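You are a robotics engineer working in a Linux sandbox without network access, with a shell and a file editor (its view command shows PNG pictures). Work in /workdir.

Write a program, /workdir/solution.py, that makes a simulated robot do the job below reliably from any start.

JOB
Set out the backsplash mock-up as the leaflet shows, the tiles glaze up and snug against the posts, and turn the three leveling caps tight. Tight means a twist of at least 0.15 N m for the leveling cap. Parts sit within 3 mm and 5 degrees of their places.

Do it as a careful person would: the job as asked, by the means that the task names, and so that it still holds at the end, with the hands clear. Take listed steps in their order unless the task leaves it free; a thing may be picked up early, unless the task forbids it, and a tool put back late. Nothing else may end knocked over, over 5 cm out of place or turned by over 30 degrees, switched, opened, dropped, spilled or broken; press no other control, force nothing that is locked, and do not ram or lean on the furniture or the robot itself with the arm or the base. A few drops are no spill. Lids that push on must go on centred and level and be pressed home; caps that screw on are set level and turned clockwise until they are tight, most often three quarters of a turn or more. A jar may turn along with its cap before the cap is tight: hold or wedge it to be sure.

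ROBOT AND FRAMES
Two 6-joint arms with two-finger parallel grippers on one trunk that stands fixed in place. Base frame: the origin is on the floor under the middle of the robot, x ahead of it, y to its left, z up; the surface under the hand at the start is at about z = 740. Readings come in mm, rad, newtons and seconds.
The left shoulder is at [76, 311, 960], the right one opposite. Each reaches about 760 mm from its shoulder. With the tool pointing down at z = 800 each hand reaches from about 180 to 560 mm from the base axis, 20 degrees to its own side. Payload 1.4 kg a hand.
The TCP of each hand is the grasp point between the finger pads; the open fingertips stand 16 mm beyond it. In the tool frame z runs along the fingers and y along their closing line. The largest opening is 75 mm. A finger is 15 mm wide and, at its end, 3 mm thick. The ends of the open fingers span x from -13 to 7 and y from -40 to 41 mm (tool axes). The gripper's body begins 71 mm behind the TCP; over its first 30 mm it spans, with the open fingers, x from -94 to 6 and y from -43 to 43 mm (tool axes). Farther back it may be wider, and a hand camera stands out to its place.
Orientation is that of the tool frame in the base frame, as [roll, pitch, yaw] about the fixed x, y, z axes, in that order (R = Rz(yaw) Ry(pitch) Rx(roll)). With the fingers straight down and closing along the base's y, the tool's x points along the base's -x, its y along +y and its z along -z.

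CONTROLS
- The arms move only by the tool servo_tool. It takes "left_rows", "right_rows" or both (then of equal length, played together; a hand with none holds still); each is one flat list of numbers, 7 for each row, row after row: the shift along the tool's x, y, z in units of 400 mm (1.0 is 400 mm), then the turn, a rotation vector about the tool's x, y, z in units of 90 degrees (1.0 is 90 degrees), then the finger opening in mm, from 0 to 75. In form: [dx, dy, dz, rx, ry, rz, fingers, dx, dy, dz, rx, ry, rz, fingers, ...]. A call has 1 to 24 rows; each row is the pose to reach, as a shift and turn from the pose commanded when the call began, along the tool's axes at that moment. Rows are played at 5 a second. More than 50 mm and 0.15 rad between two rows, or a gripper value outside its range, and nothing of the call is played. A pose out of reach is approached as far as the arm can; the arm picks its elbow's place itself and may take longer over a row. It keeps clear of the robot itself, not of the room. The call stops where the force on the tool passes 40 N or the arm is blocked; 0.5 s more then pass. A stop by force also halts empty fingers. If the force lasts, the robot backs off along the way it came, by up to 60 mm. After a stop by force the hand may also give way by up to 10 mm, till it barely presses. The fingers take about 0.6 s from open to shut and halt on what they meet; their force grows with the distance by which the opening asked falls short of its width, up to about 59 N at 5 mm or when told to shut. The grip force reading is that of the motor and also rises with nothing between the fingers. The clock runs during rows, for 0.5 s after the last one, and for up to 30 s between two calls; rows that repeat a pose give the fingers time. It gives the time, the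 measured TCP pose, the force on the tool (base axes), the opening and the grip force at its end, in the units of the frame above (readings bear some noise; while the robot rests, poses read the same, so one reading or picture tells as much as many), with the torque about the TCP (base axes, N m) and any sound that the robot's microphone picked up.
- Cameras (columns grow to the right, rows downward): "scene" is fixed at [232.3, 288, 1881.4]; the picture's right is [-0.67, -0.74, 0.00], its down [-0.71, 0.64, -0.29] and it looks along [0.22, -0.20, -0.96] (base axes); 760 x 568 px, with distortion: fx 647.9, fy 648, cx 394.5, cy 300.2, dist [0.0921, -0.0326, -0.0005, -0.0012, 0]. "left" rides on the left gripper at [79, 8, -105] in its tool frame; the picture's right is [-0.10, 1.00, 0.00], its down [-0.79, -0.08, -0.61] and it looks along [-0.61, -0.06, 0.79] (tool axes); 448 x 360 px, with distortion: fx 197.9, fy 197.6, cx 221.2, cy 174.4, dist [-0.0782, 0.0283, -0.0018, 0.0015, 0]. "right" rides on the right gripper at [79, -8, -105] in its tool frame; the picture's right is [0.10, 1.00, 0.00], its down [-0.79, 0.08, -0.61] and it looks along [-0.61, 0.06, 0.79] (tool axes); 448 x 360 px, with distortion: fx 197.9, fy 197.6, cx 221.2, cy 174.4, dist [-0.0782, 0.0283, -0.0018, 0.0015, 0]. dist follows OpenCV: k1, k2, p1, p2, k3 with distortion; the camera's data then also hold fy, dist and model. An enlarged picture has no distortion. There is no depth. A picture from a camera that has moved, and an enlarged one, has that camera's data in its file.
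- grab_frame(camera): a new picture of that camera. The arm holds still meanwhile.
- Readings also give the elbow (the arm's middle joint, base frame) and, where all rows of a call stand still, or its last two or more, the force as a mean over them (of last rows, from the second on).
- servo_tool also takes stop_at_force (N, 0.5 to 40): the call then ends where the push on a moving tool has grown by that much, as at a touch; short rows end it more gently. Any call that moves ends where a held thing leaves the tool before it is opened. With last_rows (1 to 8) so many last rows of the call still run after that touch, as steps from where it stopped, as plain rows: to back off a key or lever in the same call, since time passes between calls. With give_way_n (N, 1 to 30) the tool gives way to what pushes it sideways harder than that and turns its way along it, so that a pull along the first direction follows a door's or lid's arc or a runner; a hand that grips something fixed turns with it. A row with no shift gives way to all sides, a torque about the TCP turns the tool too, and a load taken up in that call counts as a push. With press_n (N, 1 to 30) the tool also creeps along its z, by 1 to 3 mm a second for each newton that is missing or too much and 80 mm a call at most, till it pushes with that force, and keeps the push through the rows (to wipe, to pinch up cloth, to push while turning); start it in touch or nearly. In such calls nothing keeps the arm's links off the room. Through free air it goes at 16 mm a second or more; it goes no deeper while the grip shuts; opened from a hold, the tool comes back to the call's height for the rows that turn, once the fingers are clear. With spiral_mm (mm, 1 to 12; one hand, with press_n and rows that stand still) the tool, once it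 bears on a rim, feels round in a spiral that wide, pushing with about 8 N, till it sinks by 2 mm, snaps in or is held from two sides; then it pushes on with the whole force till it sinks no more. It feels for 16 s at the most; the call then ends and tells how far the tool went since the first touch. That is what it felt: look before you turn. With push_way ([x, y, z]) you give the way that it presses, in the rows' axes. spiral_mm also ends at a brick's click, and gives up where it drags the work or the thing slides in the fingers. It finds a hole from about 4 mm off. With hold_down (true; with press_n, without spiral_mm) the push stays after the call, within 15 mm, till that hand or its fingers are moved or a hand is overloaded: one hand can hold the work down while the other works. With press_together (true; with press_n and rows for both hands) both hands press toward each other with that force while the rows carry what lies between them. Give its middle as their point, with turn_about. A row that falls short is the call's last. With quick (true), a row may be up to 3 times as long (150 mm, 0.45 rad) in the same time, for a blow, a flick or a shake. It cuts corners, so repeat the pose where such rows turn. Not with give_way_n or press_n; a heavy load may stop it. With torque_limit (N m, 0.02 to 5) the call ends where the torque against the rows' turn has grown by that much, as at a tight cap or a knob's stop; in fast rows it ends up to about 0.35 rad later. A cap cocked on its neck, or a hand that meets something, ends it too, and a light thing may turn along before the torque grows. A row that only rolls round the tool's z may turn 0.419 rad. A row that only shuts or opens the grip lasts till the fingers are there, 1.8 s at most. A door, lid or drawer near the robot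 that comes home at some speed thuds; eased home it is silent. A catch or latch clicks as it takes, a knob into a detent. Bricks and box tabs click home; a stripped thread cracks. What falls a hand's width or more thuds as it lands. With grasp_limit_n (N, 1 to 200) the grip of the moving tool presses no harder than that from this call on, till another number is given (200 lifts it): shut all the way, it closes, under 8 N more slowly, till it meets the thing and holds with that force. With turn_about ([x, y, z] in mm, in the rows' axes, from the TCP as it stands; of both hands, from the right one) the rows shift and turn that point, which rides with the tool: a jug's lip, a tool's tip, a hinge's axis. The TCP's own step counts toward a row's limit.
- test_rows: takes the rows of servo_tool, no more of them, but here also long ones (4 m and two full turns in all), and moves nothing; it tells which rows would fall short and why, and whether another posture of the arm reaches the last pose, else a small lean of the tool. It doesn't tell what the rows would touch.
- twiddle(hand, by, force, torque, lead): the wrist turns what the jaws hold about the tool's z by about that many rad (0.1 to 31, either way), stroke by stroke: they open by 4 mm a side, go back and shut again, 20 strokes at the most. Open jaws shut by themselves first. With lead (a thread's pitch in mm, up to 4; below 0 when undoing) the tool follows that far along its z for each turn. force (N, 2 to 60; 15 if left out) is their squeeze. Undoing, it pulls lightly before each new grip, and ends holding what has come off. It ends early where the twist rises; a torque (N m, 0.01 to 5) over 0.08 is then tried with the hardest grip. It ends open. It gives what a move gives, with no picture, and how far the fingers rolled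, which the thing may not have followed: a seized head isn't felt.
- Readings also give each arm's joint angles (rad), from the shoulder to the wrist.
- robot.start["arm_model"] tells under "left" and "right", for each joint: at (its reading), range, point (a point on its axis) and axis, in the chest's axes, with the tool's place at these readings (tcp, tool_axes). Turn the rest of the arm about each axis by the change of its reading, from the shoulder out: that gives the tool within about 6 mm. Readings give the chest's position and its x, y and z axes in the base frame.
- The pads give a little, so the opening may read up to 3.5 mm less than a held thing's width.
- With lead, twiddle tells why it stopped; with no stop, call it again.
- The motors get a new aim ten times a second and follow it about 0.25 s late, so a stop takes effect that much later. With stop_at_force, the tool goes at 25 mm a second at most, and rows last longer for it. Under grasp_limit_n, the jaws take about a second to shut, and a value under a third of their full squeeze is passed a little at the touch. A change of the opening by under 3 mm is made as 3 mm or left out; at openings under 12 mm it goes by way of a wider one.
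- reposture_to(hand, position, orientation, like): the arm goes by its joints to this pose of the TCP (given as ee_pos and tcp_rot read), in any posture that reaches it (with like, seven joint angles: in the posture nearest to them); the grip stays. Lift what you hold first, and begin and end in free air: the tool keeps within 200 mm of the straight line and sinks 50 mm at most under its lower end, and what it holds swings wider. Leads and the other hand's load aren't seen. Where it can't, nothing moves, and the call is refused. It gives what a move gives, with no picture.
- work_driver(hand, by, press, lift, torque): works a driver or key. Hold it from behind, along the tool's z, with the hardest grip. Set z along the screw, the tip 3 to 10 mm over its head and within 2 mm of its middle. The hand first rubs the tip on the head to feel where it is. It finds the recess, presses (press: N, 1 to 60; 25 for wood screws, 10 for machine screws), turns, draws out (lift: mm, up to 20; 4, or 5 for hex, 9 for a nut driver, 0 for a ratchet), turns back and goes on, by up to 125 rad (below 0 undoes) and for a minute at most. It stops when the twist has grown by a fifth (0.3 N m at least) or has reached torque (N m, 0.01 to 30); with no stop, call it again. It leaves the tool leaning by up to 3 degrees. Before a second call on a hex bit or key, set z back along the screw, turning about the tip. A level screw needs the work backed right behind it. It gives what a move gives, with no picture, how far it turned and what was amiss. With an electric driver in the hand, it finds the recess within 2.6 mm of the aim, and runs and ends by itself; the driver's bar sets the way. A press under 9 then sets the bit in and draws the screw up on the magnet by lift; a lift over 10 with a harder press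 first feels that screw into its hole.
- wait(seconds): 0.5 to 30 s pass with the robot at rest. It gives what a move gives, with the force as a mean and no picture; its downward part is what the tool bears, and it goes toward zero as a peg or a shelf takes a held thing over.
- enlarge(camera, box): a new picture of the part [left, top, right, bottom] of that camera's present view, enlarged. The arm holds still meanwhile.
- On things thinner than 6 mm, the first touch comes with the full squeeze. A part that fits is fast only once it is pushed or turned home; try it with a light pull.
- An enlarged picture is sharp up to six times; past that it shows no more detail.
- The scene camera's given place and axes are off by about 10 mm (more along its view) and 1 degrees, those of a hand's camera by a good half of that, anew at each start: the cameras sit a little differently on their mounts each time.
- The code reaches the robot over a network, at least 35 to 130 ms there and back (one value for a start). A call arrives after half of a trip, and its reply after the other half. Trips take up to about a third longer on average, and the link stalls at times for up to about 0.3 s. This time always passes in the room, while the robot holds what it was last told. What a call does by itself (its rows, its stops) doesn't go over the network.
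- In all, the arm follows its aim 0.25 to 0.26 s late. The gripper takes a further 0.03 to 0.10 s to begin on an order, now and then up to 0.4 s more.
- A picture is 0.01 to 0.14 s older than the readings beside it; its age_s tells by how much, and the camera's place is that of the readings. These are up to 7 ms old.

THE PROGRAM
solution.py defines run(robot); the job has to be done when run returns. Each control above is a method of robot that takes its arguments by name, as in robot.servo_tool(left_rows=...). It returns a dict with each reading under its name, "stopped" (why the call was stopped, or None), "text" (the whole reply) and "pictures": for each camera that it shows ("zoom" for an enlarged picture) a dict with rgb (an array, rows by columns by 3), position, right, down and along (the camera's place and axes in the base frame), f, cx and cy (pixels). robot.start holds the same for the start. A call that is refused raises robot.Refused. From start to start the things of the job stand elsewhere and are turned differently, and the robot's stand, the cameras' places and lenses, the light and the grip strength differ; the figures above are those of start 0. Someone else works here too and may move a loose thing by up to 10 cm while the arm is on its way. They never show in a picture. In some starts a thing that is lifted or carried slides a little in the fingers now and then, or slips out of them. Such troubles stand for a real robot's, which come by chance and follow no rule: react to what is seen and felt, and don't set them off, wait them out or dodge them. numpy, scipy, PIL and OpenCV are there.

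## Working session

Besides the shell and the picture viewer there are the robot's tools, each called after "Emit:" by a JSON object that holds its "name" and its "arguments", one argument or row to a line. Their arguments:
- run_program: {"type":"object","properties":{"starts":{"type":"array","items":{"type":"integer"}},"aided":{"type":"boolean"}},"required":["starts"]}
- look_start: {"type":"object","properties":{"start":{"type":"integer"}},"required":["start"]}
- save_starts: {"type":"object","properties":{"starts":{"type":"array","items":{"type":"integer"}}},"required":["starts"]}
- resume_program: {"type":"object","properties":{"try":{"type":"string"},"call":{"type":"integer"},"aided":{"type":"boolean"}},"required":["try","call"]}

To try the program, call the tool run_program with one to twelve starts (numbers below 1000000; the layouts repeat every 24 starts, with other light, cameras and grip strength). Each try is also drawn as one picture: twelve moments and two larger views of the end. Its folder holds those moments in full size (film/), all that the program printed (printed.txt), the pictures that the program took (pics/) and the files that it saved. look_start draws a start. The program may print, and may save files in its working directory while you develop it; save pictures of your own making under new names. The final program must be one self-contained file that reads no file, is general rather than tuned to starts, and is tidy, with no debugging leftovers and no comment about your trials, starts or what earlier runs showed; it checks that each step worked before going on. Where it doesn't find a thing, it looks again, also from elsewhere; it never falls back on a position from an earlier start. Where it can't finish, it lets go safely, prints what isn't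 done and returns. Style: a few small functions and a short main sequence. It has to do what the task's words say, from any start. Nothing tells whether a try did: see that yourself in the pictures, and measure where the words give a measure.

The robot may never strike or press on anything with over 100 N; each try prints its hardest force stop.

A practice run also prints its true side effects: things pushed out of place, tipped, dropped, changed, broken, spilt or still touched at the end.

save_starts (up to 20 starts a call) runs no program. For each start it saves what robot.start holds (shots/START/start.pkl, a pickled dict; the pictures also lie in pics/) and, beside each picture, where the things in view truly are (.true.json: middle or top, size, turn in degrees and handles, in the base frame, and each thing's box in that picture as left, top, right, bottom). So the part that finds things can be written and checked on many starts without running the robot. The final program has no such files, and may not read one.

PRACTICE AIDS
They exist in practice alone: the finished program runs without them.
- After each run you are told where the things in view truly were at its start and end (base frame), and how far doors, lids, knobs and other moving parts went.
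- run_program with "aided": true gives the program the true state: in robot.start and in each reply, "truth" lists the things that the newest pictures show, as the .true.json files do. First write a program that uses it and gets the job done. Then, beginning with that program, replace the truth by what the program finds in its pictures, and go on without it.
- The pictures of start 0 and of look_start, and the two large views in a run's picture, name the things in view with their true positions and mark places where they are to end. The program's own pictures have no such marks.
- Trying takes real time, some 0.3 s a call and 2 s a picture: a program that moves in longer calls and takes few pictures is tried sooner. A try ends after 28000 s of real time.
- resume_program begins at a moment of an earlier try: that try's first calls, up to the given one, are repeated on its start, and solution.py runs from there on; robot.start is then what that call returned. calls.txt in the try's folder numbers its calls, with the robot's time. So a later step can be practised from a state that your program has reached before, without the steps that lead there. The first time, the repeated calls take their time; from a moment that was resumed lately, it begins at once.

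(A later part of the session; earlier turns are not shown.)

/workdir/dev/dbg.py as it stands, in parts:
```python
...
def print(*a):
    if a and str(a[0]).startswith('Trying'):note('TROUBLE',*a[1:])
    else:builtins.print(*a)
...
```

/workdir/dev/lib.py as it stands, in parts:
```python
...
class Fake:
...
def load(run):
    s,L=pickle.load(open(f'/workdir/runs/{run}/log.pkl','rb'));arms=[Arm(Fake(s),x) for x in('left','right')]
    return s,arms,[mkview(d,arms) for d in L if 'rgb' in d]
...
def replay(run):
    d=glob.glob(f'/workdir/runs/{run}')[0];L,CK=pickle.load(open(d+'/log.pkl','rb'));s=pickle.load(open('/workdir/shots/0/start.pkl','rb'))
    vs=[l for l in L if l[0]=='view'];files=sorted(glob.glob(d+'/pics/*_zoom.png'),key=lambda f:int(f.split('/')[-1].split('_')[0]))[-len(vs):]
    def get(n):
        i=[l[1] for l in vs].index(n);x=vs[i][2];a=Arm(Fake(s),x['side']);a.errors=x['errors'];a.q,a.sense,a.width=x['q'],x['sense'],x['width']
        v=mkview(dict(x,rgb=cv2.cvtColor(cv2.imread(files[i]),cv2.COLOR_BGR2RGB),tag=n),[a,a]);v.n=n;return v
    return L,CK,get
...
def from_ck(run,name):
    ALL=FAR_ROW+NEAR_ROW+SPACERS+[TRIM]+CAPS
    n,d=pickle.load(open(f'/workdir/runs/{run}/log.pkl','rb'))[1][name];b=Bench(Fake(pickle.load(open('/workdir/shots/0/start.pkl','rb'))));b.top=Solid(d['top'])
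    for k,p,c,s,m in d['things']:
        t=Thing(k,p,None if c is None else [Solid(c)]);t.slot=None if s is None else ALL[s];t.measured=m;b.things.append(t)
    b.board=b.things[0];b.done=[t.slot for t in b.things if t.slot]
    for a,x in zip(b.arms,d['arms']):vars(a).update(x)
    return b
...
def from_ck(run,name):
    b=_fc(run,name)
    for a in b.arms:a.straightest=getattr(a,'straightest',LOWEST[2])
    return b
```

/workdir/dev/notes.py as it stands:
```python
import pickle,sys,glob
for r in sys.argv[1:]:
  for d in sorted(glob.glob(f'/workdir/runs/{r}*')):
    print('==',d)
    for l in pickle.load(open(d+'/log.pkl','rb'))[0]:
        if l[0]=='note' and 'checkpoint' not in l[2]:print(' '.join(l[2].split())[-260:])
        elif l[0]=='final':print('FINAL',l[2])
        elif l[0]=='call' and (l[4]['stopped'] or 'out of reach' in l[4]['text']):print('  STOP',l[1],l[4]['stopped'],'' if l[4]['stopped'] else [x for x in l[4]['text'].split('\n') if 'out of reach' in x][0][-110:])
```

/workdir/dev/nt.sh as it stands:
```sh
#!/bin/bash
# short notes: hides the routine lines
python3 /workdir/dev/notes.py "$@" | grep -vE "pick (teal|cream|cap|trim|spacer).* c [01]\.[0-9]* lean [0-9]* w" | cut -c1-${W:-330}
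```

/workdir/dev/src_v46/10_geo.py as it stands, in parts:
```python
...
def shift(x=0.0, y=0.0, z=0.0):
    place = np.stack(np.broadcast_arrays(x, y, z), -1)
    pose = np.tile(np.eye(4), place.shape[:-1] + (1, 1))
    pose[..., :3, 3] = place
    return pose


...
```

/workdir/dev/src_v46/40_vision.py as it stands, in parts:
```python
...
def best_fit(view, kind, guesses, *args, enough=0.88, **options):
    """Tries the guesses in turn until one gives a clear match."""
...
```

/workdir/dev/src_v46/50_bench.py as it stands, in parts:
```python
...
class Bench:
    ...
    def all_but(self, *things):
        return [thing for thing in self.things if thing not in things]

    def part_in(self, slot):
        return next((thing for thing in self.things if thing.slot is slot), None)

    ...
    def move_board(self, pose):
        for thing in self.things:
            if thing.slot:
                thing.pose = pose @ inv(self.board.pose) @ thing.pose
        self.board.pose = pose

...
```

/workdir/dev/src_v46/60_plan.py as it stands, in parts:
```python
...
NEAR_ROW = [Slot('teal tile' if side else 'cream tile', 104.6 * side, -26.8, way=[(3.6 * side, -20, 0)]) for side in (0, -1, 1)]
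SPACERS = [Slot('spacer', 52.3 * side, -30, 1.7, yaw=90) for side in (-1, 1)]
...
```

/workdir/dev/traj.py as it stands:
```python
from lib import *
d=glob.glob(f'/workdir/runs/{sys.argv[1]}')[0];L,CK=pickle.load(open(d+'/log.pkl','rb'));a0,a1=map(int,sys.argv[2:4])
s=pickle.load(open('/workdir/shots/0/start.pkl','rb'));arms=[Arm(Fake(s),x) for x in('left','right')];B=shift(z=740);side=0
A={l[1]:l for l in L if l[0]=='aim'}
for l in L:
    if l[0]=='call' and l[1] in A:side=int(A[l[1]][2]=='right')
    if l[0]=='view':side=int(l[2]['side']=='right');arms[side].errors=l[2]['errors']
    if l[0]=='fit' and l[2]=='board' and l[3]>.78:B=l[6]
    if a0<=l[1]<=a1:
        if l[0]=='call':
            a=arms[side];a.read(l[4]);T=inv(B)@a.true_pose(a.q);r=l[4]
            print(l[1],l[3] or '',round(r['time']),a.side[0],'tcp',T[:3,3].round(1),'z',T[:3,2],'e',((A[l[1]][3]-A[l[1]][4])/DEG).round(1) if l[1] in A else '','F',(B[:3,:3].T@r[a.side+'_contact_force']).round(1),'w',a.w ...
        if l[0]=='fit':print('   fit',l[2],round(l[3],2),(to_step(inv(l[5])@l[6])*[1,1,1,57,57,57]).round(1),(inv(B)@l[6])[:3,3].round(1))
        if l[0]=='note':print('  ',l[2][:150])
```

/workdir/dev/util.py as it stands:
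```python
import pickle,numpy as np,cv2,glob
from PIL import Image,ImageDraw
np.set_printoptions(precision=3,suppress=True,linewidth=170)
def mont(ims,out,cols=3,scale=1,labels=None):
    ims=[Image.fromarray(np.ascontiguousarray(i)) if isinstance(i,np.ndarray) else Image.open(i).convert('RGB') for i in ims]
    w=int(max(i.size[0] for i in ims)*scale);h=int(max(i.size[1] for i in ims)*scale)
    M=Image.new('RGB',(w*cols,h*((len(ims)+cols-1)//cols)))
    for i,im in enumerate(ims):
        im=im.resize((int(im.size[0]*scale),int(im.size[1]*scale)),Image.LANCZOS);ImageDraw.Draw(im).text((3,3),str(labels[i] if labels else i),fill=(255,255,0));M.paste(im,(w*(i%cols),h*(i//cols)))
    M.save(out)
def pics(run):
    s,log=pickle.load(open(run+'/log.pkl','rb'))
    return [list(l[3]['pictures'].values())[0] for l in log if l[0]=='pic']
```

View /tmp/m.png

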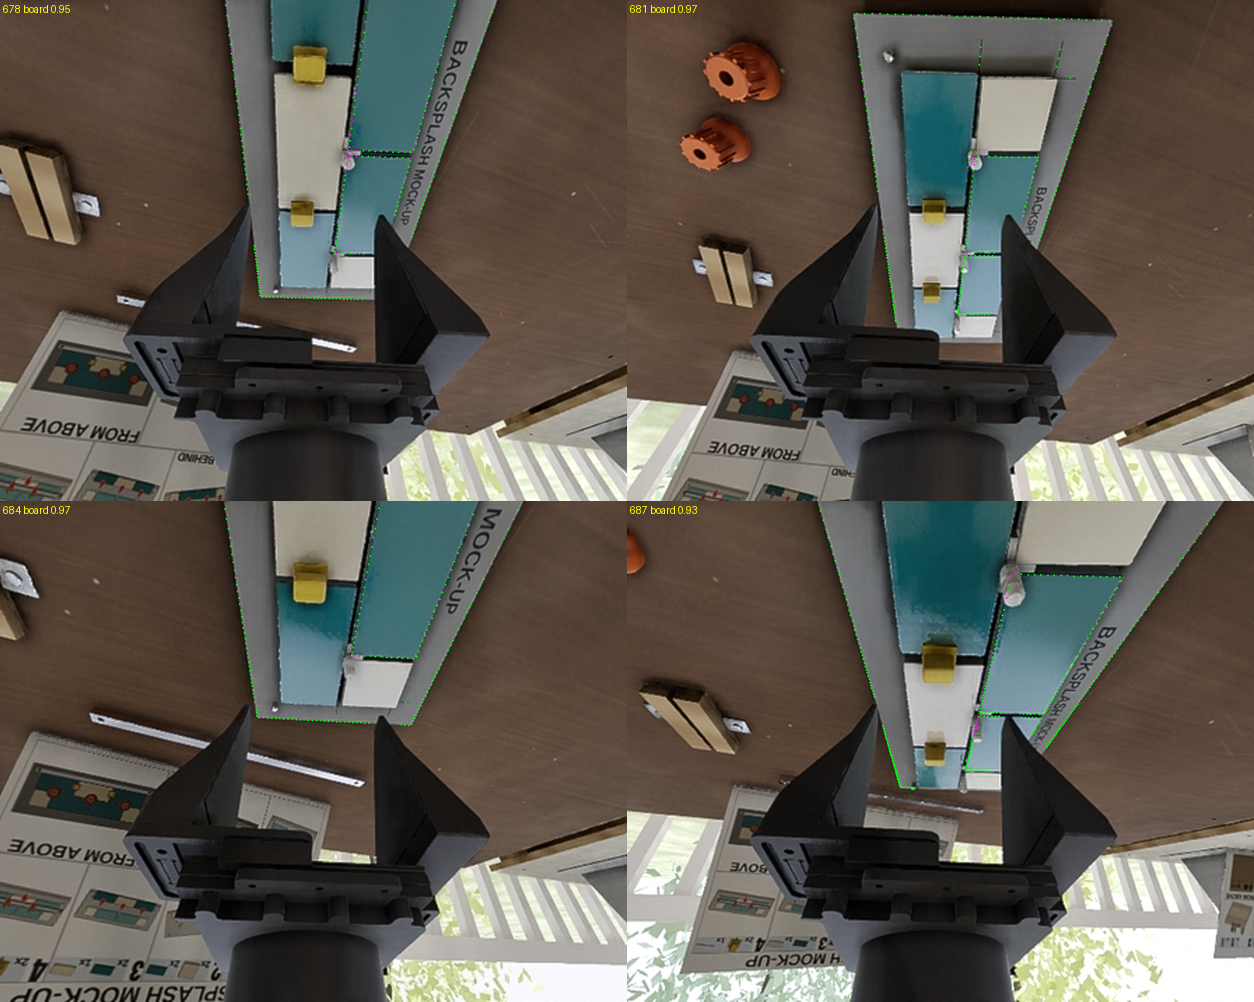

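```bash
cd /workdir/dev; cat > t53.py <<'E'
from lib import *
run=sys.argv[1];L,CK,get=replay(run);a0=int(sys.argv[2])
b=from_ck(run,'9');B=None
row=[b.part_in(s) for s in [NEAR_ROW[1],SPACERS[0],NEAR_ROW[0],SPACERS[1],NEAR_ROW[2]]]
rel=[inv(b.board.pose)@t.pose for t in row];fits={l[1]:l for l in L if l[0]=='fit' and l[2]=='board' and l[3]>.78}
for l in L:
    if l[0]=='note' and l[1]>a0 and any(k in l[2] for k in('lower','tighten','pick','hole','push')):print('     ',l[2][:60])
    if l[0]=='view' and l[1]>=a0 and l[1] in fits:
        v=get(l[1]);B=fits[l[1]][6];b.move_board(B);out=[]
        for t,r in zip(row,rel):
            f=best_fit(v,t.kind,B@r@shift(*(np.array([0,2,-2])[None]*np.array([[1],[0]] if 'tile' in t.kind else [[0],[1]]))),[2,2,.2,.002,.002,.02],others=b.all_but(t),search=2.5,enough=.9)
            out.append('%6.1f,%5.1f(%.2f)'%(*(inv(B)@f.pose)[:2,3],f.score) if f.score>.7 else ' '*18)
        print(l[1],*out)
E
python3 t53.py 046_start51 675
```

```text
678 -105.4,-26.9(0.95)  -53.9,-29.2(0.94)    1.3,-26.7(0.96)   53.8,-31.0(0.96)  104.8,-27.3(0.95)
681 -106.9,-26.8(0.83)  -52.5,-29.1(0.93)    1.5,-26.7(0.97)   53.9,-30.9(0.96)  105.6,-27.2(0.96)
684                                          0.9,-26.7(0.94)   53.2,-31.4(0.96)  104.5,-27.4(0.91)
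687 -105.7,-27.2(0.78)  -52.8,-29.3(0.94)    1.6,-26.8(0.96)   54.1,-31.2(0.95)  106.4,-27.4(0.94)
      [764 t1341] pick trim l c 2.46 lean 0 stage w 13.20  [0.4 0.
      [784 t1384] pick trim r c 0.00 lean 5  w 13.20  [ 1.3  0.   
787                     -53.4,-28.5(0.93)                                                         
793                     -53.6,-28.7(0.90)                                        103.8,-24.4(0.82)
800                     -53.1,-29.2(0.94)                                                         
      [801 t1409] hole_miss -165.00 [0.4 1.1 0. ] tilt None
803                                                                                               
      [804 t1414] hole_miss 165.00 [-0.3  0.9  0. ] tilt None
      [819 t1452] pick cap r c 0.00 lean 5  w 25.30  [-0.2  0.   0
822 -105.5,-26.2(0.79)  -53.7,-29.3(0.94)    2.0,-25.7(0.85)                     102.7,-24.9(0.77)
824 -105.4,-26.3(0.83)  -53.7,-29.2(0.94)                                        106.7,-25.1(0.85)
      [832 t1470] lower_into 8.89 [-4.1 -0.4 25.1] [-0.5  1.3 -0.8
841 -106.3,-26.5(0.75)  -54.8,-28.4(0.94)    0.9,-25.6(0.84)   52.6,-30.5(0.94)                   
      [925 t1736] tighten 12.0 10.8 10.1 8.5 7.3 6.1 4.9 3.5 2.1 0
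      [942 t1784] pick cap r c 0.00 lean 5  w 25.50  [-0.8 -0.  -1
945                                          1.8,-25.6(0.99)                                      
949                                          1.3,-25.7(0.99)                                      
      [954 t1801] lower_into 6.91 [-108.4   -1.3   27. ] [-0.6  2.
963 -105.9,-25.4(0.82)  -54.3,-28.6(0.92)    0.9,-25.7(0.82)   53.7,-30.6(0.93)  104.8,-26.6(0.90)
      [1048 t2070] tighten 12.0 10.7 9.3 7.7 6.7 5.5 4.0 2.8 1.9 0
      [1057 t2090] pick cap r c 0.08 lean 10  w 25.70  [-1.1 -0.  
1060                                          1.4,-25.5(0.82)   53.5,-30.8(0.95)                   
1064                                          1.4,-25.2(0.76)   53.4,-30.8(0.90)                   
      [1070 t2108] lower_into 7.70 [103.6   0.4  26.3] [-0.1  0.7 
1079 -106.6,-25.3(0.76)  -54.8,-28.2(0.92)    1.0,-26.1(0.88)   52.5,-30.2(0.95)  104.7,-25.9(0.87)
      [1168 t2370] tighten 12.0 10.9 10.0 8.4 7.2 5.5 4.8 3.6 2.0 
```

```bash
cd /workdir/dev; cat > t54.py <<'E'
import pickle,re,sys,numpy as np
np.set_printoptions(precision=1,suppress=True,linewidth=190)
T="""48 477 31 -95;t 459 138;t 441 -70;c 450 34;s 452 85;s 443 -19
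49 465 -38 -90;t 437 66;t 438 -142;c 438 -38;s 435 -90;s 433 14
50 467 -121 -90;t 441 -16;t 440 -226;c 440 -121;s 437 -174;s 438 -69
51 424 -187 16.7;t 329 -243;t 532 -183;c 432 -213;s 380 -230;s 483 -202
52 488 -131 -94.4;t 453 -233;t 469 -24;c 461 -128;s 454 -180;s 461 -76
53 473 -83 -88;t 450 -187;c 446 -84;t 443 21;s 445 -136;s 442 -32
54 458 73 -88.3;t 434 -32;t 428 178;c 431 72;s 425 124;s 430 20
55 485 -83 -86;t 450 20;t 466 -190;c 458 -86;s 451 -33;s 460 -137
56 467 80 -89.8;t 440 -25;c 439 79;t 439 185;s 436 27;s 437 132
57 535 36 -90.7;t 507 -68;t 509 141;c 508 36;s 505 89;s 505 -16
58 488 67 -86;t 453 169;t 469 -40;c 461 65;s 460 13;s 454 117
59 486 -69 -96.7;t 448 -170;c 460 -67;t 472 38;s 451 -118;s 461 -15"""
D=[]
for line in T.split('\n'):
    p=[x.split() for x in line.split(';')];bx,by,a=map(float,p[0][1:]);c,s=np.cos(np.radians(a)),np.sin(np.radians(a))
    tr=sorted([(c*(float(x)-bx)+s*(float(y)-by),-s*(float(x)-bx)+c*(float(y)-by)) for k,x,y in p[1:]]);tr=np.array(tr)
    L,CK=pickle.load(open(f'/workdir/runs/046_start{p[0][0]}/log.pkl','rb'));me={};n=0;on=False;sp=0
    for l in L:
        if l[0]=='note':
            m=re.search(r'inspect (\w+ ?\w*) \[\s*(\S+)\s+(-\S+)\s*\] \[\s*(\S+)\s+(\S+)',l[2])
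            if m and float(m[3])<0:k=float(m[2]);me[k]=(np.sign(k)*{0:0,52:52.3,105:104.6}[abs(k)]+float(m[4]),(-30 if abs(k)==52 else -26.8)+float(m[5]))
            if 'find_joint' in l[2]:on=True
            if on and 'push [' in l[2]:n+=1
            if 'pick spacer' in l[2] and 'stage' not in l[2]:sp+=1
    me=np.array([me[k] for k in sorted(me)]);D.append(tr-me)
    print(p[0][0],'me x',me[:,0],'tr-me x',(tr-me)[:,0],'sp y me',me[[1,3],1]+30,'tr-me',(tr-me)[[1,3],1],'pushes',n,'picks',sp)
D=np.array(D);print(D.mean(0).T,D.std(0).T)
E
python3 t54.py; python3 traj.py 046_start51 695 703 | grep -v fit | cut -c1-220
```

```text
48 me x [-105.4  -51.8    0.1   52.1  104.6] tr-me x [ 0.4  0.2 -0.7  0.7 -0.8] sp y me [0.8 1.3] tr-me [-0.4 -0.8] pushes 1 picks 2
49 me x [-103.2  -51.8    0.5   51.9  104.1] tr-me x [-0.8 -0.2 -0.5  0.1 -0.1] sp y me [-1.4 -0.6] tr-me [-0.6  0.6] pushes 3 picks 5
50 me x [-104.9  -51.8    0.5   52.6  105.1] tr-me x [-0.1 -0.2 -0.5  0.4 -0.1] sp y me [1.4 0.8] tr-me [-0.4 -0.8] pushes 0 picks 3
51 me x [-105.3  -51.7    1.8   53.3  104.7] tr-me x [-1.8 -2.8 -1.6 -1.1 -0.1] sp y me [ 0.9 -1.2] tr-me [ 0.6 -0.1] pushes 2 picks 3
52 me x [-104.9  -53.6   -0.7   50.7  104. ] tr-me x [-0.3  0.8 -0.2  0.8  0.4] sp y me [-0.7  0.5] tr-me [-0.4 -0.6] pushes 1 picks 2
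53 me x [-104.6  -52.3   -0.1   51.5  103.5] tr-me x [-0.4  0.2  0.2  0.5 -0.4] sp y me [1.1 0.1] tr-me [-0.3  0.1] pushes 2 picks 3
54 me x [-105.3  -51.9    1.1   53.   104.6] tr-me x [-0.5 -0.1 -0.9 -0.9 -0.4] sp y me [-1.1  0.5] tr-me [-0.4 -0.1] pushes 3 picks 3
55 me x [-104.4  -53.     0.5   52.4  105.1] tr-me x [-0.8  0.8  0.6 -0.3  0.3] sp y me [-0.2  1.5] tr-me [-0.2 -0.2] pushes 0 picks 2
56 me x [-104.8  -52.    -0.8   52.7  105.1] tr-me x [-0.3 -0.1  1.7  0.2 -0.2] sp y me [1.1 0.2] tr-me [-0.9 -1.4] pushes 2 picks 2
57 me x [-105.3  -52.4   -0.7   52.3  104.8] tr-me x [ 0.6 -0.2  1.   0.1 -0.5] sp y me [0.2 0.5] tr-me [-0.8  0.1] pushes 2 picks 3
58 me x [-104.7  -52.5    0.1   51.1  104.9] tr-me x [0.5 0.3 0.  0.8 0.5] sp y me [ 0.3 -0.4] tr-me [-0.7 -1.3] pushes 0 picks 2
59 me x [-105.4  -51.9    0.5   52.1  104.8] tr-me x [ 0.8  1.2  0.5  0.6 -0.1] sp y me [-1.3  1. ] tr-me [ 0.2 -0. ] pushes 1 picks 4
[[-0.2 -0.  -0.   0.2 -0.1]
 [-0.2 -0.4 -0.2 -0.4  0. ]] [[0.7 0.9 0.9 0.6 0.4]
 [0.8 0.4 0.4 0.6 0.6]]
695  1191 r tcp [ 256.3 -104.8    4.9] z [ 0.68 -0.1  -0.72] e [-0.   0.1 -0.3 -0.3 -0.1  0.1] F [ 2.  -0.4  0.7] w 0.0 q [ 0.06  1.14 -0.43  0.06  0.04  1.22] 
696  1193 r tcp [ 258.5 -106.5   23.2] z [ 0.69 -0.1  -0.72] e [-0.2  0.2 -0.6  0.3 -0.  -0.1] F [ 2.4 -0.4 -0.3] w 0.0 q [ 0.06  1.11 -0.44  0.09  0.04  1.22] 
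697  1195 r tcp [ 257.7 -106.3    6.1] z [ 0.68 -0.1  -0.72] e [-0.2  0.1 -0.2 -0.3 -0.1 -0.1] F [-4.4  1.  -1.5] w 0.0 q [ 0.06  1.15 -0.45  0.07  0.04  1.22] 
698  1196 r tcp [ 258.2 -107.4    6.3] z [ 0.68 -0.11 -0.72] e [-0.1  0.  -0.1 -0.3 -0.1  0.1] F [ 1.  -0.4 -0.8] w 0.0 q [ 0.06  1.15 -0.45  0.07  0.04  1.22] 
699  1198 r tcp [ 253.1 -106.    -1.3] z [ 0.67 -0.1  -0.73] e [-0.1  0.9 -0.1  0.5 -0.2 -0.2] F [-8.2  2.3  1.3] w 0.0 q [ 0.06  1.15 -0.43  0.06  0.04  1.22] 
700  1200 r tcp [ 252.7 -105.    -3.1] z [ 0.67 -0.1  -0.74] e [-0.2  2.   1.1  3.  -0.7 -0.7] F [-5.7  1.8  3.7] w 0.0 q [ 0.06  1.15 -0.43  0.07  0.04  1.21] 
701  1201 r tcp [250.5 -80.5  -7.5] z [ 0.66 -0.07 -0.75] e [0. 0. 0. 0. 0. 0.] F [-0.3 -0.5  0.6] w 0.0 q [ 0.1   1.14 -0.4   0.06  0.04  1.23] stopped in row 5 (right hand): the force on the tool passed its limit 
702  1202 r tcp [248.3 -80.7  -9.5] z [ 0.66 -0.07 -0.75] e [ 0.1 -0.  -0.1 -0.4 -0.   0.1] F [-1.2  0.9 -0. ] w 0.0 q [ 0.1   1.15 -0.4   0.07  0.04  1.23] 
703  1204 r tcp [245.4 -79.2  11.5] z [ 0.64 -0.07 -0.76] e [-0.1 -0.3  0.1 -1.3 -0.  -0. ] F [ 0.4 -0.1  0. ] w 0.0 q [ 0.1   1.1  -0.4   0.14  0.04  1.23] 
   [703 t1204] drag trim r to [673.  -67.9] got [ 687.3 -182.8]
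```

```bash
cd /workdir/dev; ./nt.sh 046_start57 | awk -F'[[ ]' '($2>285 && $2<335) || ($2>655 && $2<720)' | cut -c1-130; python3 traj.py 046_start57 304 313 | grep -v fit | cut -c1-190;  ./nt.sh 046_start49 | awk -F'[[ ]' '$2>420' | grep -E "spacer|lower_into|push" | sed 's/true-me None//' | cut -c1-110 | head -30
```

```text
[289 t584] push [1. 0.] [('l', 18)]
[292 t587] inspect cream tile [ 0. -27.] [-0.3 -0.1 -0. -0.4] true-me None
[301 t607] pick teal tile l c 2.35 lean 50 w 49.00 [1.4 0. 0.4 0. 0. 0. ]
[304 t614] held [0.93] [-1.8 -0. -1. -0.1 -0.1 -0.4]
[313 t630] TROUBLE the left hand does not come to rest where it should
[664 t1299] drag trim l to [524.8 442.2] got [511.5 436.9]
[676 t1318] examine trim False [511.5 436.9] vs exp [-0. -0. -0.]
[698 t1354] look_again [('trim', array([625., 413.]))]
[703 t1369] end True [ 0.3 -1.8 -0.4 0.6 -0.1 -0.1] true-me None
[715 t1397] pick trim l c 3.40 lean 28 w 13.20 [-1.5 0. -0.8 0. 0.4 -0. ]
   [304 t614] held [0.93] [-1.8 -0.  -1.  -0.1 -0.1 -0.4]
306  617 l tcp [-146.8  -49.2   20.7] z [ 0.77 -0.   -0.64] e [ 0.1 -0.3 -0.3  0.  -0.8  0.1] F [-1.4  6.3 -0.3] w 49.0 q [-0.06  0.9  -0.14  0.83 -0.84  1.55] 
307  619 l tcp [-149.1  -47.2   36.8] z [ 0.77 -0.   -0.64] e [-0.1 -0.7  0.2 -0.5 -0.7 -0.5] F [ 1.2 -6.6 -0.1] w 49.0 q [-0.05  0.88 -0.18  0.9  -0.84  1.57] 
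308  621 l tcp [-149.1  -47.    28. ] z [ 0.77 -0.01 -0.64] e [-0.1 -0.1  0.9 -1.9 -0.7  0.1] F [ 0.6 -2.9  1.6] w 49.0 q [-0.05  0.9  -0.17  0.88 -0.84  1.55] 
309  623 l tcp [-148.8  -47.1   35.2] z [ 0.77 -0.   -0.64] e [-0.2 -0.5  0.  -0.2 -0.8  0. ] F [-0.5  3.9 -1.8] w 49.0 q [-0.06  0.88 -0.17  0.88 -0.84  1.55] 
310  625 l tcp [-148.2  -46.7   27.9] z [ 0.77 -0.   -0.64] e [-0.1  0.4  0.5 -1.5 -0.7 -0. ] F [ 1.1 -4.9  1. ] w 49.0 q [-0.06  0.9  -0.16  0.86 -0.84  1.55] 
311  626 l tcp [-148.3  -49.1   32. ] z [ 0.77 -0.01 -0.64] e [-0.1 -0.6  0.  -0.5 -1.   0. ] F [ 0.  -1.8 -1.2] w 49.0 q [-0.06  0.89 -0.16  0.88 -0.84  1.55] 
312  628 l tcp [-147.5  -47.4   27.6] z [ 0.77 -0.   -0.64] e [-0.1  0.5  0.7 -1.9 -0.5  0.1] F [-0.1 -1.4  2.3] w 49.0 q [-0.06  0.9  -0.16  0.86 -0.84  1.55] 
313  630 l tcp [-147.1  -48.8   29.8] z [ 0.77 -0.   -0.64] e [ 0.1 -0.4 -0.6  0.3 -0.9  0.1] F [ 0.2 -1.8  0.3] w 49.0 q [-0.06  0.89 -0.15  0.86 -0.84  1.55] 
   [313 t630] TROUBLE the left hand does not come to rest where it should
[434 t812] lower_into 3.95 [-51.9 -30.6 6. ] [-0.2 0.3 -0.1]
[460 t858] push [-1. 0.] [('r', 21)]
[475 t888] inspect spacer [-52. -30.] [-1.1 3.1 0.1 0.7] 
[497 t931] lower_into -1.09 [-50.7 -30.6 11.1] [-0.5 -0.1 0.3]
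[506 t939] lower_into 6.31 [-53.9 -33.4 3.7] [-0.8 0.6 0.2]
[527 t977] push [1. 0.] [('l', 17)]
[543 t1002] inspect spacer [-52. -30.] [-1. -2. 0.1 0.9] 
[571 t1054] lower_into 6.65 [-54.7 -33.3 3.3] [-0.9 0.8 0.1]
[596 t1098] push [1. 0.] [('l', 22)]
[610 t1119] inspect spacer [-52. -30.] [ 0.5 -1.4 0.1 0.4] 
[627 t1150] inspect spacer [ 52. -30.] [-0.4 -0.6 0. -0.3] 
[735 t1375] lower_into 8.39 [ 2.7 -3.1 25.5] [-1.3 -0.9 -0.1]
[850 t1659] lower_into 8.10 [-103.1 -1.3 25.9] [-0.8 -0.2 0.5]
[968 t1952] lower_into 9.92 [105.3 -3. 24.1] [-1.5 -1. 0.3]
```

```bash
cd /workdir/dev; ls; wc -l src/*; cat src/60_plan*
```

```text
build.py
cal009.pkl
cal_006_start0.pkl
cal_006_start25.pkl
chk.py
dbg.py
e1.py
e10.py
e11.py
e12.py
e13.py
e14.py
e15.py
e16.py
e17.py
e18.py
e19.py
e2.py
e20.py
e3.py
e4.py
e5.py
e6.py
e7.py
e8.py
e9.py
ed.py
full.py
jt.py
kin0.py
lib.py
log.py
m1.py
m10.py
m2.py
m3.py
m4.py
m5.py
m6.py
m7.py
m8.py
m9.py
mont.py
nocap.py
notes.py
nt.sh
ov.py
p1.py
p10.py
p11.py
p12.py
p13.py
p14.py
p2.py
p3.py
p4.py
p5.py
p6.py
p7.py
p8.py
p9.py
res.py
sm.sh
src
src_v17
src_v20
src_v30
src_v32
src_v33
src_v36
src_v38
src_v40
src_v46
t1.py
t10.py
t11.py
t12.py
t13.py
t14.py
t15.py
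t16.py
t17.py
t18.py
t19.py
t2.py
t20.py
t21.py
t22.py
t23.py
t24.py
t25.py
t26.py
t27.py
t28.py
t29.py
t3.py
t30.py
t31.py
t32.py
t33.py
t34.py
t35.py
t36.py
t37.py
t38.py
t39.py
t4.py
t40.py
t41.py
t42.py
t43.py
t44.py
t45.py
t46.py
t47.py
t48.py
t49.py
t5.py
t50.py
t51.py
t52.py
t53.py
t54.py
t6.py
t7.py
t8.py
t9.py
tl.py
traj.py
util.py
v0.py
   82 src/10_geo.py
  140 src/20_shapes.py
  263 src/30_arm.py
  206 src/40_vision.py
   83 src/42_map.py
   36 src/44_calib.py
  287 src/50_bench.py
  300 src/60_plan.py
  426 src/70_skills.py
   61 src/80_job.py
 1884 total

# ---------------------------------------------------------------- planning

class Slot:
    """Where a part belongs on the board, the offsets (x, y, yaw) through which it slides there, and the force that seats it."""

    def __init__(self, kind, x, y, z=0.0, yaw=0, way=((0, 0, 0),), press=(0, 0, 0)):
        self.kind, self.seat, self.press = kind, shift(x, y, z) @ turn(Z, yaw * DEG), press
        self.way = [shift(x + dx, y + dy) @ turn(Z, spin * DEG) @ shift(-x, -y) for dx, dy, spin in way]

    def __str__(self):
        return 'the %s at (%.0f, %.0f) on the board' % (self.kind, *self.seat[:2, 3])


# A full tile barely fits between two posts, so it enters corner first and is swung in along the middle post.
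CORNER_FIRST = np.array([(6, 13, 4), (6, 6.5, 4), (-10, 6, 4), (-10, 0, 2), (-6, -1.5, 0)])
DIAGONAL = np.array([(5, 5, 0), (-1, -1, 0)])
BETWEEN_POSTS = [Slot('teal tile', 52 * side, 26.8, way=CORNER_FIRST * (side, 1, side), press=(0, -3, 0)) for side in (-1, 1)]
FAR_ROW = BETWEEN_POSTS + [Slot('half tile', 129.8 * side, 26.8, way=DIAGONAL * (side, 1, 1), press=(-2.5 * side, -2, 0))
                           for side in (-1, 1)]
NEAR_ROW = [Slot('teal tile' if side else 'cream tile', 104.6 * side, -26.8, way=[(3.6 * side, -20, 0)]) for side in (0, -1, 1)]
SPACERS = [Slot('spacer', 52.3 * side, -30, 1.7, yaw=90) for side in (-1, 1)]
TRIM = Slot('trim', 0, PIN_Y)
CAPS = [Slot('cap', x, 0, TILE_THICK) for x in sorted(POSTS, key=abs)]
SLOTS = FAR_ROW + NEAR_ROW + SPACERS + [TRIM] + CAPS
HOVER, PUSH_GAP, PUSH_HEIGHT, TRAILING = 45.0, 8.0, 4.0, 2.0
SWING = np.array([0, 1, -1, 0]) * DEG
PITCH, THREAD, FIRST_TURN, TIGHT = 3.0, 12.0, turn(Z, -60 * DEG), 0.15

# How each part is taken: the hand's turns and its shifts along the part, pairs of a sideways tilt and
# the height of the fingertips over the part's underside, and the openings for taking it and letting it go.
Grip = namedtuple('Grip', 'spins shifts stances wide narrow')
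FULL_TILE = Grip((0, 180), (-30, -15, 0, 15, 30), [(0, 2.5)], 69, 61)
GRIPS = {
    'teal tile': FULL_TILE,
    'cream tile': FULL_TILE,
    'half tile': Grip((0, 90, 180, 270), (-12, -6, 0, 6, 12), [(0, 2.5)], 69, 60),
    'trim': Grip((0, 180), range(-80, 81, 20), [(0, 5.0), (12, 1.0), (-12, 1.0)], 32, 23),
    'spacer': Grip(np.add.outer((0, 180), (-60, -48, -36, -24, -12, 0, 12, 24, 36, 48, 60, 70, 80, 90, 100, 110)).ravel(), (0,), [(0, 13.0), (0, 17.0)], 32, 27),
    'cap': Grip(range(0, 360, 15), (0,), [(0, 15.0)], 46, 38),
}
PINCH = shift(z=11)


def grasps(kind, leans=range(-30, 56, 5), shifts=None):
    """Tool poses in the part's frame, and what each of them costs."""
    grip = GRIPS[kind]
    spin, along, lean, stance = grid(grip.spins, shifts or grip.shifts, leans, range(len(grip.stances)))
    roll, height = np.array(grip.stances)[stance].T
    tools = turn(Z, spin * DEG) @ shift(along) @ turn(X, roll * DEG) @ turn(Y, -lean * DEG) @ DOWN @ inv(PINCH)
    tips = np.transpose(grid([FINGER[0, 1], FRONT], (-grip.wide / 2, grip.wide / 2), [TIP]))
    cost = np.abs(lean - 5) / 60 + np.abs(along) / 45 + (stance > 0)
    if kind == 'spacer':
        cost += np.abs(np.sin(spin * DEG)) + 3 * np.abs(np.sin(2 * spin * DEG))
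    return shift(z=height - carry(tools, tips)[..., 2].min(-1)) @ tools, cost


def squared(kind, tools):
    """The grasps as they are once the fingers have shut and turned the part flush with their faces."""
    closing = tools[..., :3, Y]
    flush = closing * (1, 1, 0) if kind == 'cap' else closing.round()
    swing = np.arcsin(np.cross(closing, flush / norm(flush, axis=-1, keepdims=True)))
    middle = (tools @ PINCH)[..., :3, 3]
    return to_pose(np.concatenate([middle, swing], -1)) @ shift(*-middle.T) @ tools


def strain(arm, tools):
    """What it costs the arm to take up the poses: more where it has failed and near the limits of its joints, endless beyond.

    With a nearly straight elbow the joints' friction reads as a force that can stop the arm.
    """
    q = arm.joints(tools)
    room, elbow = slack(q), q[..., 2]
    cost = 3 * np.maximum(0.3 - room, 0) + 3 * np.maximum(STIFF_ELBOW + 0.2 - elbow, 0) + 35 * np.maximum(TAUT_ELBOW - elbow, 0)
    cost += sum(1.5 * np.exp(-np.square((q - posture) / 0.4).sum(-1)) for posture in arm.shunned)
    fine = (room > 0.05) & (elbow > arm.straightest) & (slack(arm.joints(shift(z=HOVER) @ tools)) > 0.02)
    return np.where(fine & (body_gap(tools) > 8), cost, np.inf)


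def effort(relief, arm, tools, opening):
    """The strain of the poses, and more where the hand comes near something."""
    cost = strain(arm, tools)
    fine = np.isfinite(cost)
    points = carry(tools[fine], hand_points(opening))
    cost[fine] += np.where(relief.clearance(points, 2) > -0.5, 0.6 * (relief.clearance(points, 7) < -0.5), np.inf)
    return cost


def symmetries(kind):
    return turn(Z, np.arange(0, 360, 15 if kind == 'cap' else 180) * DEG)


def seatings(slot):
    """The poses, in the board's frame, in which a part can be brought to its slot, and their costs.

    For more reach a tile may be tilted about its edge at the posts.
    """
    spins, row = symmetries(slot.kind), np.sign(slot.seat[Y, 3])
    tilt, spin = grid((0, 5, 10, 15) if 'tile' in slot.kind else (0,), range(len(spins)))
    return slot.seat @ shift(y=-25 * row) @ turn(X, row * tilt * DEG) @ shift(y=25 * row) @ spins[spin], tilt / 6


def placing_costs(relief, arm, board, slot, tools):
    """The cost of each seating with each of the grasps."""
    seats, cost = seatings(slot)
    seats = shift(z=6 * (slot is TRIM) + 11 * (slot in CAPS)) @ seats
    stages = [slot.way[0] @ seats] + [seats] * (slot in FAR_ROW) + [seats @ FIRST_TURN] * (slot in CAPS)
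    return cost[:, None] + np.max([effort(relief, arm, (board.pose @ stage)[:, None] @ tools, GRIPS[slot.kind].narrow)
                                   for stage in stages], 0)


def crowding(relief, top, thing, poses):
    """How near the thing comes to others in each pose on the table: 0 with room for the hand, endless with none."""
    points = carry(poses, thing.points)
    points[..., 2] = TABLE + 4
    fine = (relief.clearance(points, 1) > 0) & (top.depth(points).min(1) > 20) & (points[..., 0].min(1) > 235)
    return np.where(fine, 2 * (relief.clearance(points, 12) < 0) + (relief.clearance(points, 28) < 0), np.inf)


def free_spots(relief, top, thing):
    """Poses on the table at which the thing can be put down for a new grasp."""
    x, y, yaw = grid(np.arange(290, 600, 40), np.arange(-480, 481, 40), np.arange(0, 180, 180 if thing.kind == 'cap' else 20))
    spots = shift(x, y, TABLE) @ turn(Z, yaw * DEG)
    return spots[crowding(relief, top, thing, spots) == 0]


Plan = namedtuple('Plan', 'cost thing arm grasp spot')


def plan_move(bench, thing, slot):
    """The best way to take the thing: to its slot, or to a spot from which it can go there."""
    tools, cost = grasps(thing.kind)
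    held, wide, relief = squared(thing.kind, tools), GRIPS[thing.kind].wide, Relief(bench.all_but(thing))
    slanted = np.where(np.abs((thing.pose @ tools)[:, Z, Y]) > 0.35, np.inf, 0)
    taking = [cost + slanted + effort(relief, arm, thing.pose @ tools, wide) for arm in bench.arms]
    askew = np.where((held * tools)[:, :3, Y].sum(1) < 0.9, np.inf, 0)
    placing = [askew + placing_costs(relief, arm, bench.board, slot, held).min(0) for arm in bench.arms]
    if np.min(placing) == np.inf:
        raise Trouble('no hand reaches the place of %s' % slot)
    plans = [Plan((take + place).min(), thing, arm, tools[(take + place).argmin()], None)
             for arm, take, place in zip(bench.arms, taking, placing)]
    if min(plan.cost for plan in plans) > 2.5 + np.min(taking) + np.min(cost + placing):
        spots = free_spots(relief, bench.top, thing)
        totals = sum(np.min([via(arm, spots, poses, costs) for arm, costs in zip(bench.arms, both)], 0)
                     for poses, both in ((held, taking), (tools, cost + placing)))
        for i in np.argsort(totals)[:min(12, np.isfinite(totals).sum())]:
            leaving, retaking = (np.array([effort(relief, arm, spots[i] @ poses, wide) for arm in bench.arms]) for poses in (held, tools))
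            number, best = np.unravel_index((taking + leaving).argmin(), leaving.shape)
            total = 2 + (taking + leaving).min() + (retaking + cost + placing).min()
            plans.append(Plan(total, thing, bench.arms[number], tools[best], spots[i]))
    if thing.kind in TOPPLED and thing.pose[Z, Z] < 0.9 and min(plan.cost for plan in plans) == np.inf:
        return plan_righting(bench, thing)
    return min(plans, key=lambda plan: plan.cost)


def via(arm, spots, tools, costs):
    """For each spot, the least cost of a grasp that also works there."""
    best = np.argsort(costs)[:min(24, np.isfinite(costs).sum())]
    if len(best) == 0 or len(spots) == 0:
        return np.full(len(spots), np.inf)
    return (strain(arm, spots[:, None] @ tools[best]) + costs[best]).min(1)


def plan_righting(bench, thing):
    """The best way to pinch a fallen part and put it down so far tipped up that it rights itself, or else better aligned for that."""
    relief, wide, top = Relief(bench.all_but(thing)), GRIPS[thing.kind].wide, thing.pose[:3, Z]
    waist, stable = (20, 35) if thing.kind == 'cap' else (10, 50 if abs(thing.pose[Z, Y]) > 0.5 else 18)
    part = inv(shift(*thing.place + waist * top) @ turn(Z, np.arctan2(top[Y], top[X]))) @ thing.pose
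    side, skew, lean, rise = grid((0, 180), (0, -20, 20), range(-35, 56, 10), (1, 4))
    tools = inv(part) @ shift(z=rise) @ turn(Z, (side + skew) * DEG) @ turn(Y, -lean * DEG) @ DOWN @ inv(PINCH)
    places = np.unique(free_spots(relief, bench.top, thing)[:, :2, 3], axis=0)
    tilt, plans = np.arccos(top[Z]) / DEG, []
    for arm in bench.arms:
        taking = np.abs(skew) / 10 + rise / 6 + effort(relief, arm, thing.pose @ tools, wide)
        near = places[np.argsort(norm(places - arm.base[:2, 3] - (370, 0), axis=1))[:8]]
        place, yaw, left = grid(range(len(near)), range(0, 360, 30), [*range(stable, 0, -10), tilt])
        spots = resting_on(TABLE, thing, shift(*near[place].T) @ turn(Z, yaw * DEG) @ turn(Y, (left - tilt) * DEG) @ part)
        outcome = np.where(left > stable, 12, 4 + left / stable) + np.cos(yaw * DEG)
        for i in np.argsort(taking)[:min(40, np.isfinite(taking).sum())]:
            total = taking[i] + outcome + effort(relief, arm, shift(z=2) @ spots @ squared(thing.kind, tools[i]), wide)
            plans.append(Plan(total.min(), thing, arm, tools[i], spots[total.argmin()]))
    return min(plans, key=lambda plan: plan.cost, default=Plan(np.inf, thing, None, None, None))


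def fingertip_poses(arm, point):
    """Tool poses with the lowest corner of the shut fingers at a point, and their costs.

    The rubber of the fingertips only bears up to a lean of 45 degrees.
    """
    away = point - arm.base[:3, 3]
    lean, spin = grid(np.arange(-10, 45, 6), np.arange(-108, 109, 18))
    tools = turn(Z, np.arctan2(away[1], away[0])) @ turn(Y, -lean * DEG) @ turn(Z, spin * DEG) @ DOWN
    tips = carry(tools, FINGER_EDGES[:4])
    weights = np.exp(-2 * tips[..., 2:])
    lowest = (tips * weights).sum(1) / weights.sum(1)
    lowest[:, 2] = tips[..., 2].min(1)
    return shift(*(point - lowest).T) @ tools, np.abs(lean) / 40 + np.abs(spin) / 400


def distances_to_go(bench, relief, thing, cell):
    """For a grid of shifts of the thing, the cost of dragging it on to where it is easy to take."""
    steps = np.arange(-25, 26) * cell
    poses = shift(*grid(steps, steps)) @ thing.pose
    toll = 1 + crowding(relief, bench.top, thing, poses)
    to_go = np.full(len(poses), np.inf)
    tools, cost = grasps(thing.kind, leans=(-5, 10, 25), shifts=(0,))
    to_go[toll < 5] = 6 * np.min([cost + effort(relief, arm, poses[toll < 5, None] @ tools, GRIPS[thing.kind].wide)
                                  for arm in bench.arms], (0, 2))
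    to_go += 2 * toll
    to_go, toll = to_go.reshape(len(steps), -1), toll.reshape(len(steps), -1)
    for _ in steps:
        to_go = np.minimum(to_go, minimum_filter(to_go, 3) + toll)
    return np.minimum(to_go, minimum_filter(to_go, 3) + 4)


def plan_drag(bench, thing, cell=20):
    """The best straight pull, with a fingertip on its top, for a thing that cannot be taken where it lies.

    The trim is pressed behind its middle line, so that it does not tip over.
    """
    relief = Relief(bench.all_but(thing))
    angles = yaw_of(thing.pose) + np.arange(24) * 15 * DEG
    ways = np.column_stack([np.cos(angles), np.sin(angles)])
    shifts = ways[:, None] * cell * np.arange(1, 21)[:, None]
    moves = shift(shifts[..., 0], shifts[..., 1])
    toll = 1 + crowding(relief, bench.top, thing, moves.reshape(-1, 4, 4) @ thing.pose).reshape(moves.shape[:2])
    left = distances_to_go(bench, relief, thing, cell)[tuple(np.moveaxis(np.int32((shifts / cell).round()) + 25, -1, 0))]
    route = (0.7 * toll.cumsum(1) + left) / 4
    size, best = thing.corners.max(0), Plan(np.inf, thing, None, None, None)
    spots = {(x * (size[0] - inset), y * max(size[1] - inset, 0), inset)
             for inset in (12, 7) for x in (-1, -0.5, 0, 0.5, 1) for y in (-1, 0, 1)}
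    for x, y, inset in spots:
        point = carry(thing.pose, [(x, y, size[2])])[0]
        lever = (point - thing.place)[:2]
        skew = (np.abs(ways @ (lever[1], -lever[0])) + np.maximum(-ways @ lever, 0)) / (20 + size[0] / 3) + (12 - inset) / 3
        for arm in bench.arms:
            tools, cost = fingertip_poses(arm, point)
            cost = cost + effort(relief, arm, tools, 0)
            for i in np.argsort(cost)[:min(3, np.isfinite(cost).sum())]:
                total = np.where(np.isfinite(route), 0.0, np.inf)
                total[total == 0] = effort(relief, arm, moves[total == 0] @ tools[i], 0)
                total = cost[i] + np.maximum.accumulate(total, 1) + route + skew[:, None]
                if total.min() < best.cost:
                    best = Plan(total.min(), thing, arm, inv(thing.pose) @ tools[i], moves.reshape(-1, 4, 4)[total.argmin()] @ thing.pose)
    if thing.kind == 'trim' and best.arm:
        way = (inv(thing.pose) @ best.spot)[:2, 3]
        return best._replace(grasp=shift(y=-TRAILING * way[Y] / norm(way)) @ best.grasp)
    return best


def plan_stroke(bench, thing, points, way, tipping=False):
    """The plan to draw a fingertip along the way, from the best of some points on the thing.

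    A thing that is to tip over needs room to rise behind the fingertip.
    """
    relief, move, plans = Relief(bench.all_but(thing)), shift(*way), []
    for arm in bench.arms:
        for point in carry(thing.pose, points):
            tools, cost = fingertip_poses(arm, point)
            cost = cost + np.maximum(effort(relief, arm, tools, 0), effort(relief, arm, move @ tools, 0))
            if tipping:
                cost += np.maximum(((point - carry(tools, FINGER_EDGES[:64])) @ way).max(1) / norm(way) - 5, 0)
            plans.append(Plan(cost.min() + arm.is_parked + norm(point - thing.place) / 100, thing, arm,
                              inv(thing.pose) @ tools[cost.argmin()], move @ thing.pose))
    return min(plans, key=lambda plan: plan.cost)


def plan_push(bench, tile, way):
    """The plan to stand the shut fingers behind a tile on the board, so that they push it that way as they open."""
    relief, plans = Relief(bench.all_but(tile)), []
    frame = tile.slot.seat @ turn(Z, np.arctan2(-way[X], way[Y]))
    aside, ahead = (inv(bench.board.pose @ frame) @ tile.pose)[:2, 3]
    spin, lean, roll = grid((0, 180), range(-30, 46, 5), (0, 6, 12, 18))
    stroke = PUSH_GAP - ahead
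    tools, sinking = turn(Z, spin * DEG) @ turn(Y, -lean * DEG) @ DOWN, stroke * np.sin(roll * DEG)
    tools = turn(X, -roll * DEG) @ turn(Z, TAPER * tools[:, X, Z]) @ tools
    tools = shift(z=PUSH_HEIGHT + 0.7 * sinking - carry(tools, FINGER_EDGES)[..., Z].min(1)) @ tools
    edges = carry(tools, FINGER_EDGES)
    low, high = (extreme(edges, axis=1, initial=start, where=edges[..., Z:] < TILE_THICK) for extreme, start in ((np.min, 99), (np.max, -99)))
    behind = ahead - tile.corners.max(0) @ np.abs(way) - PUSH_GAP
    tools = frame @ shift((aside - low[:, X] - high[:, X]) / 2, behind - high[:, Y]) @ tools
    for arm in bench.arms:
        cost = np.max([effort(relief, arm, bench.board.pose @ tools, opening) for opening in (0, 2 * stroke)], 0)
        cost += np.where(sinking < 4.5, np.abs(lean) / 12 + roll / 8, np.inf)
        plans.append(Plan(cost.min() + arm.is_parked / 2, tile, arm, tools[cost.argmin()], None))
    return min(plans, key=lambda plan: plan.cost)


def plan_turning(bench, cap):
    """The arm and its tool poses, in the frame of the cap's seat, for the longest clockwise stroke."""
    relief, plans = Relief(bench.all_but(cap)), []
    for lean in range(0, 46, 5):
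        tools = turn(Z, -np.arange(72) * 10 * DEG) @ grasps('cap', leans=(lean,))[0][0]
        for arm in bench.arms:
            cost = np.max([effort(relief, arm, bench.board.pose @ cap.slot.seat @ shift(z=z) @ tools, GRIPS['cap'].wide)
                           for z in (0, 12)], 0)
            for first, count in zip(*grid(range(36), range(4, 17))):
                total = cost[first:first + count].max() + lean / 50 + 12 / count + arm.is_parked / 3
                plans.append(Plan(total, cap, arm, tools[first:first + count], None))
    return min(plans, key=lambda plan: plan.cost)
```

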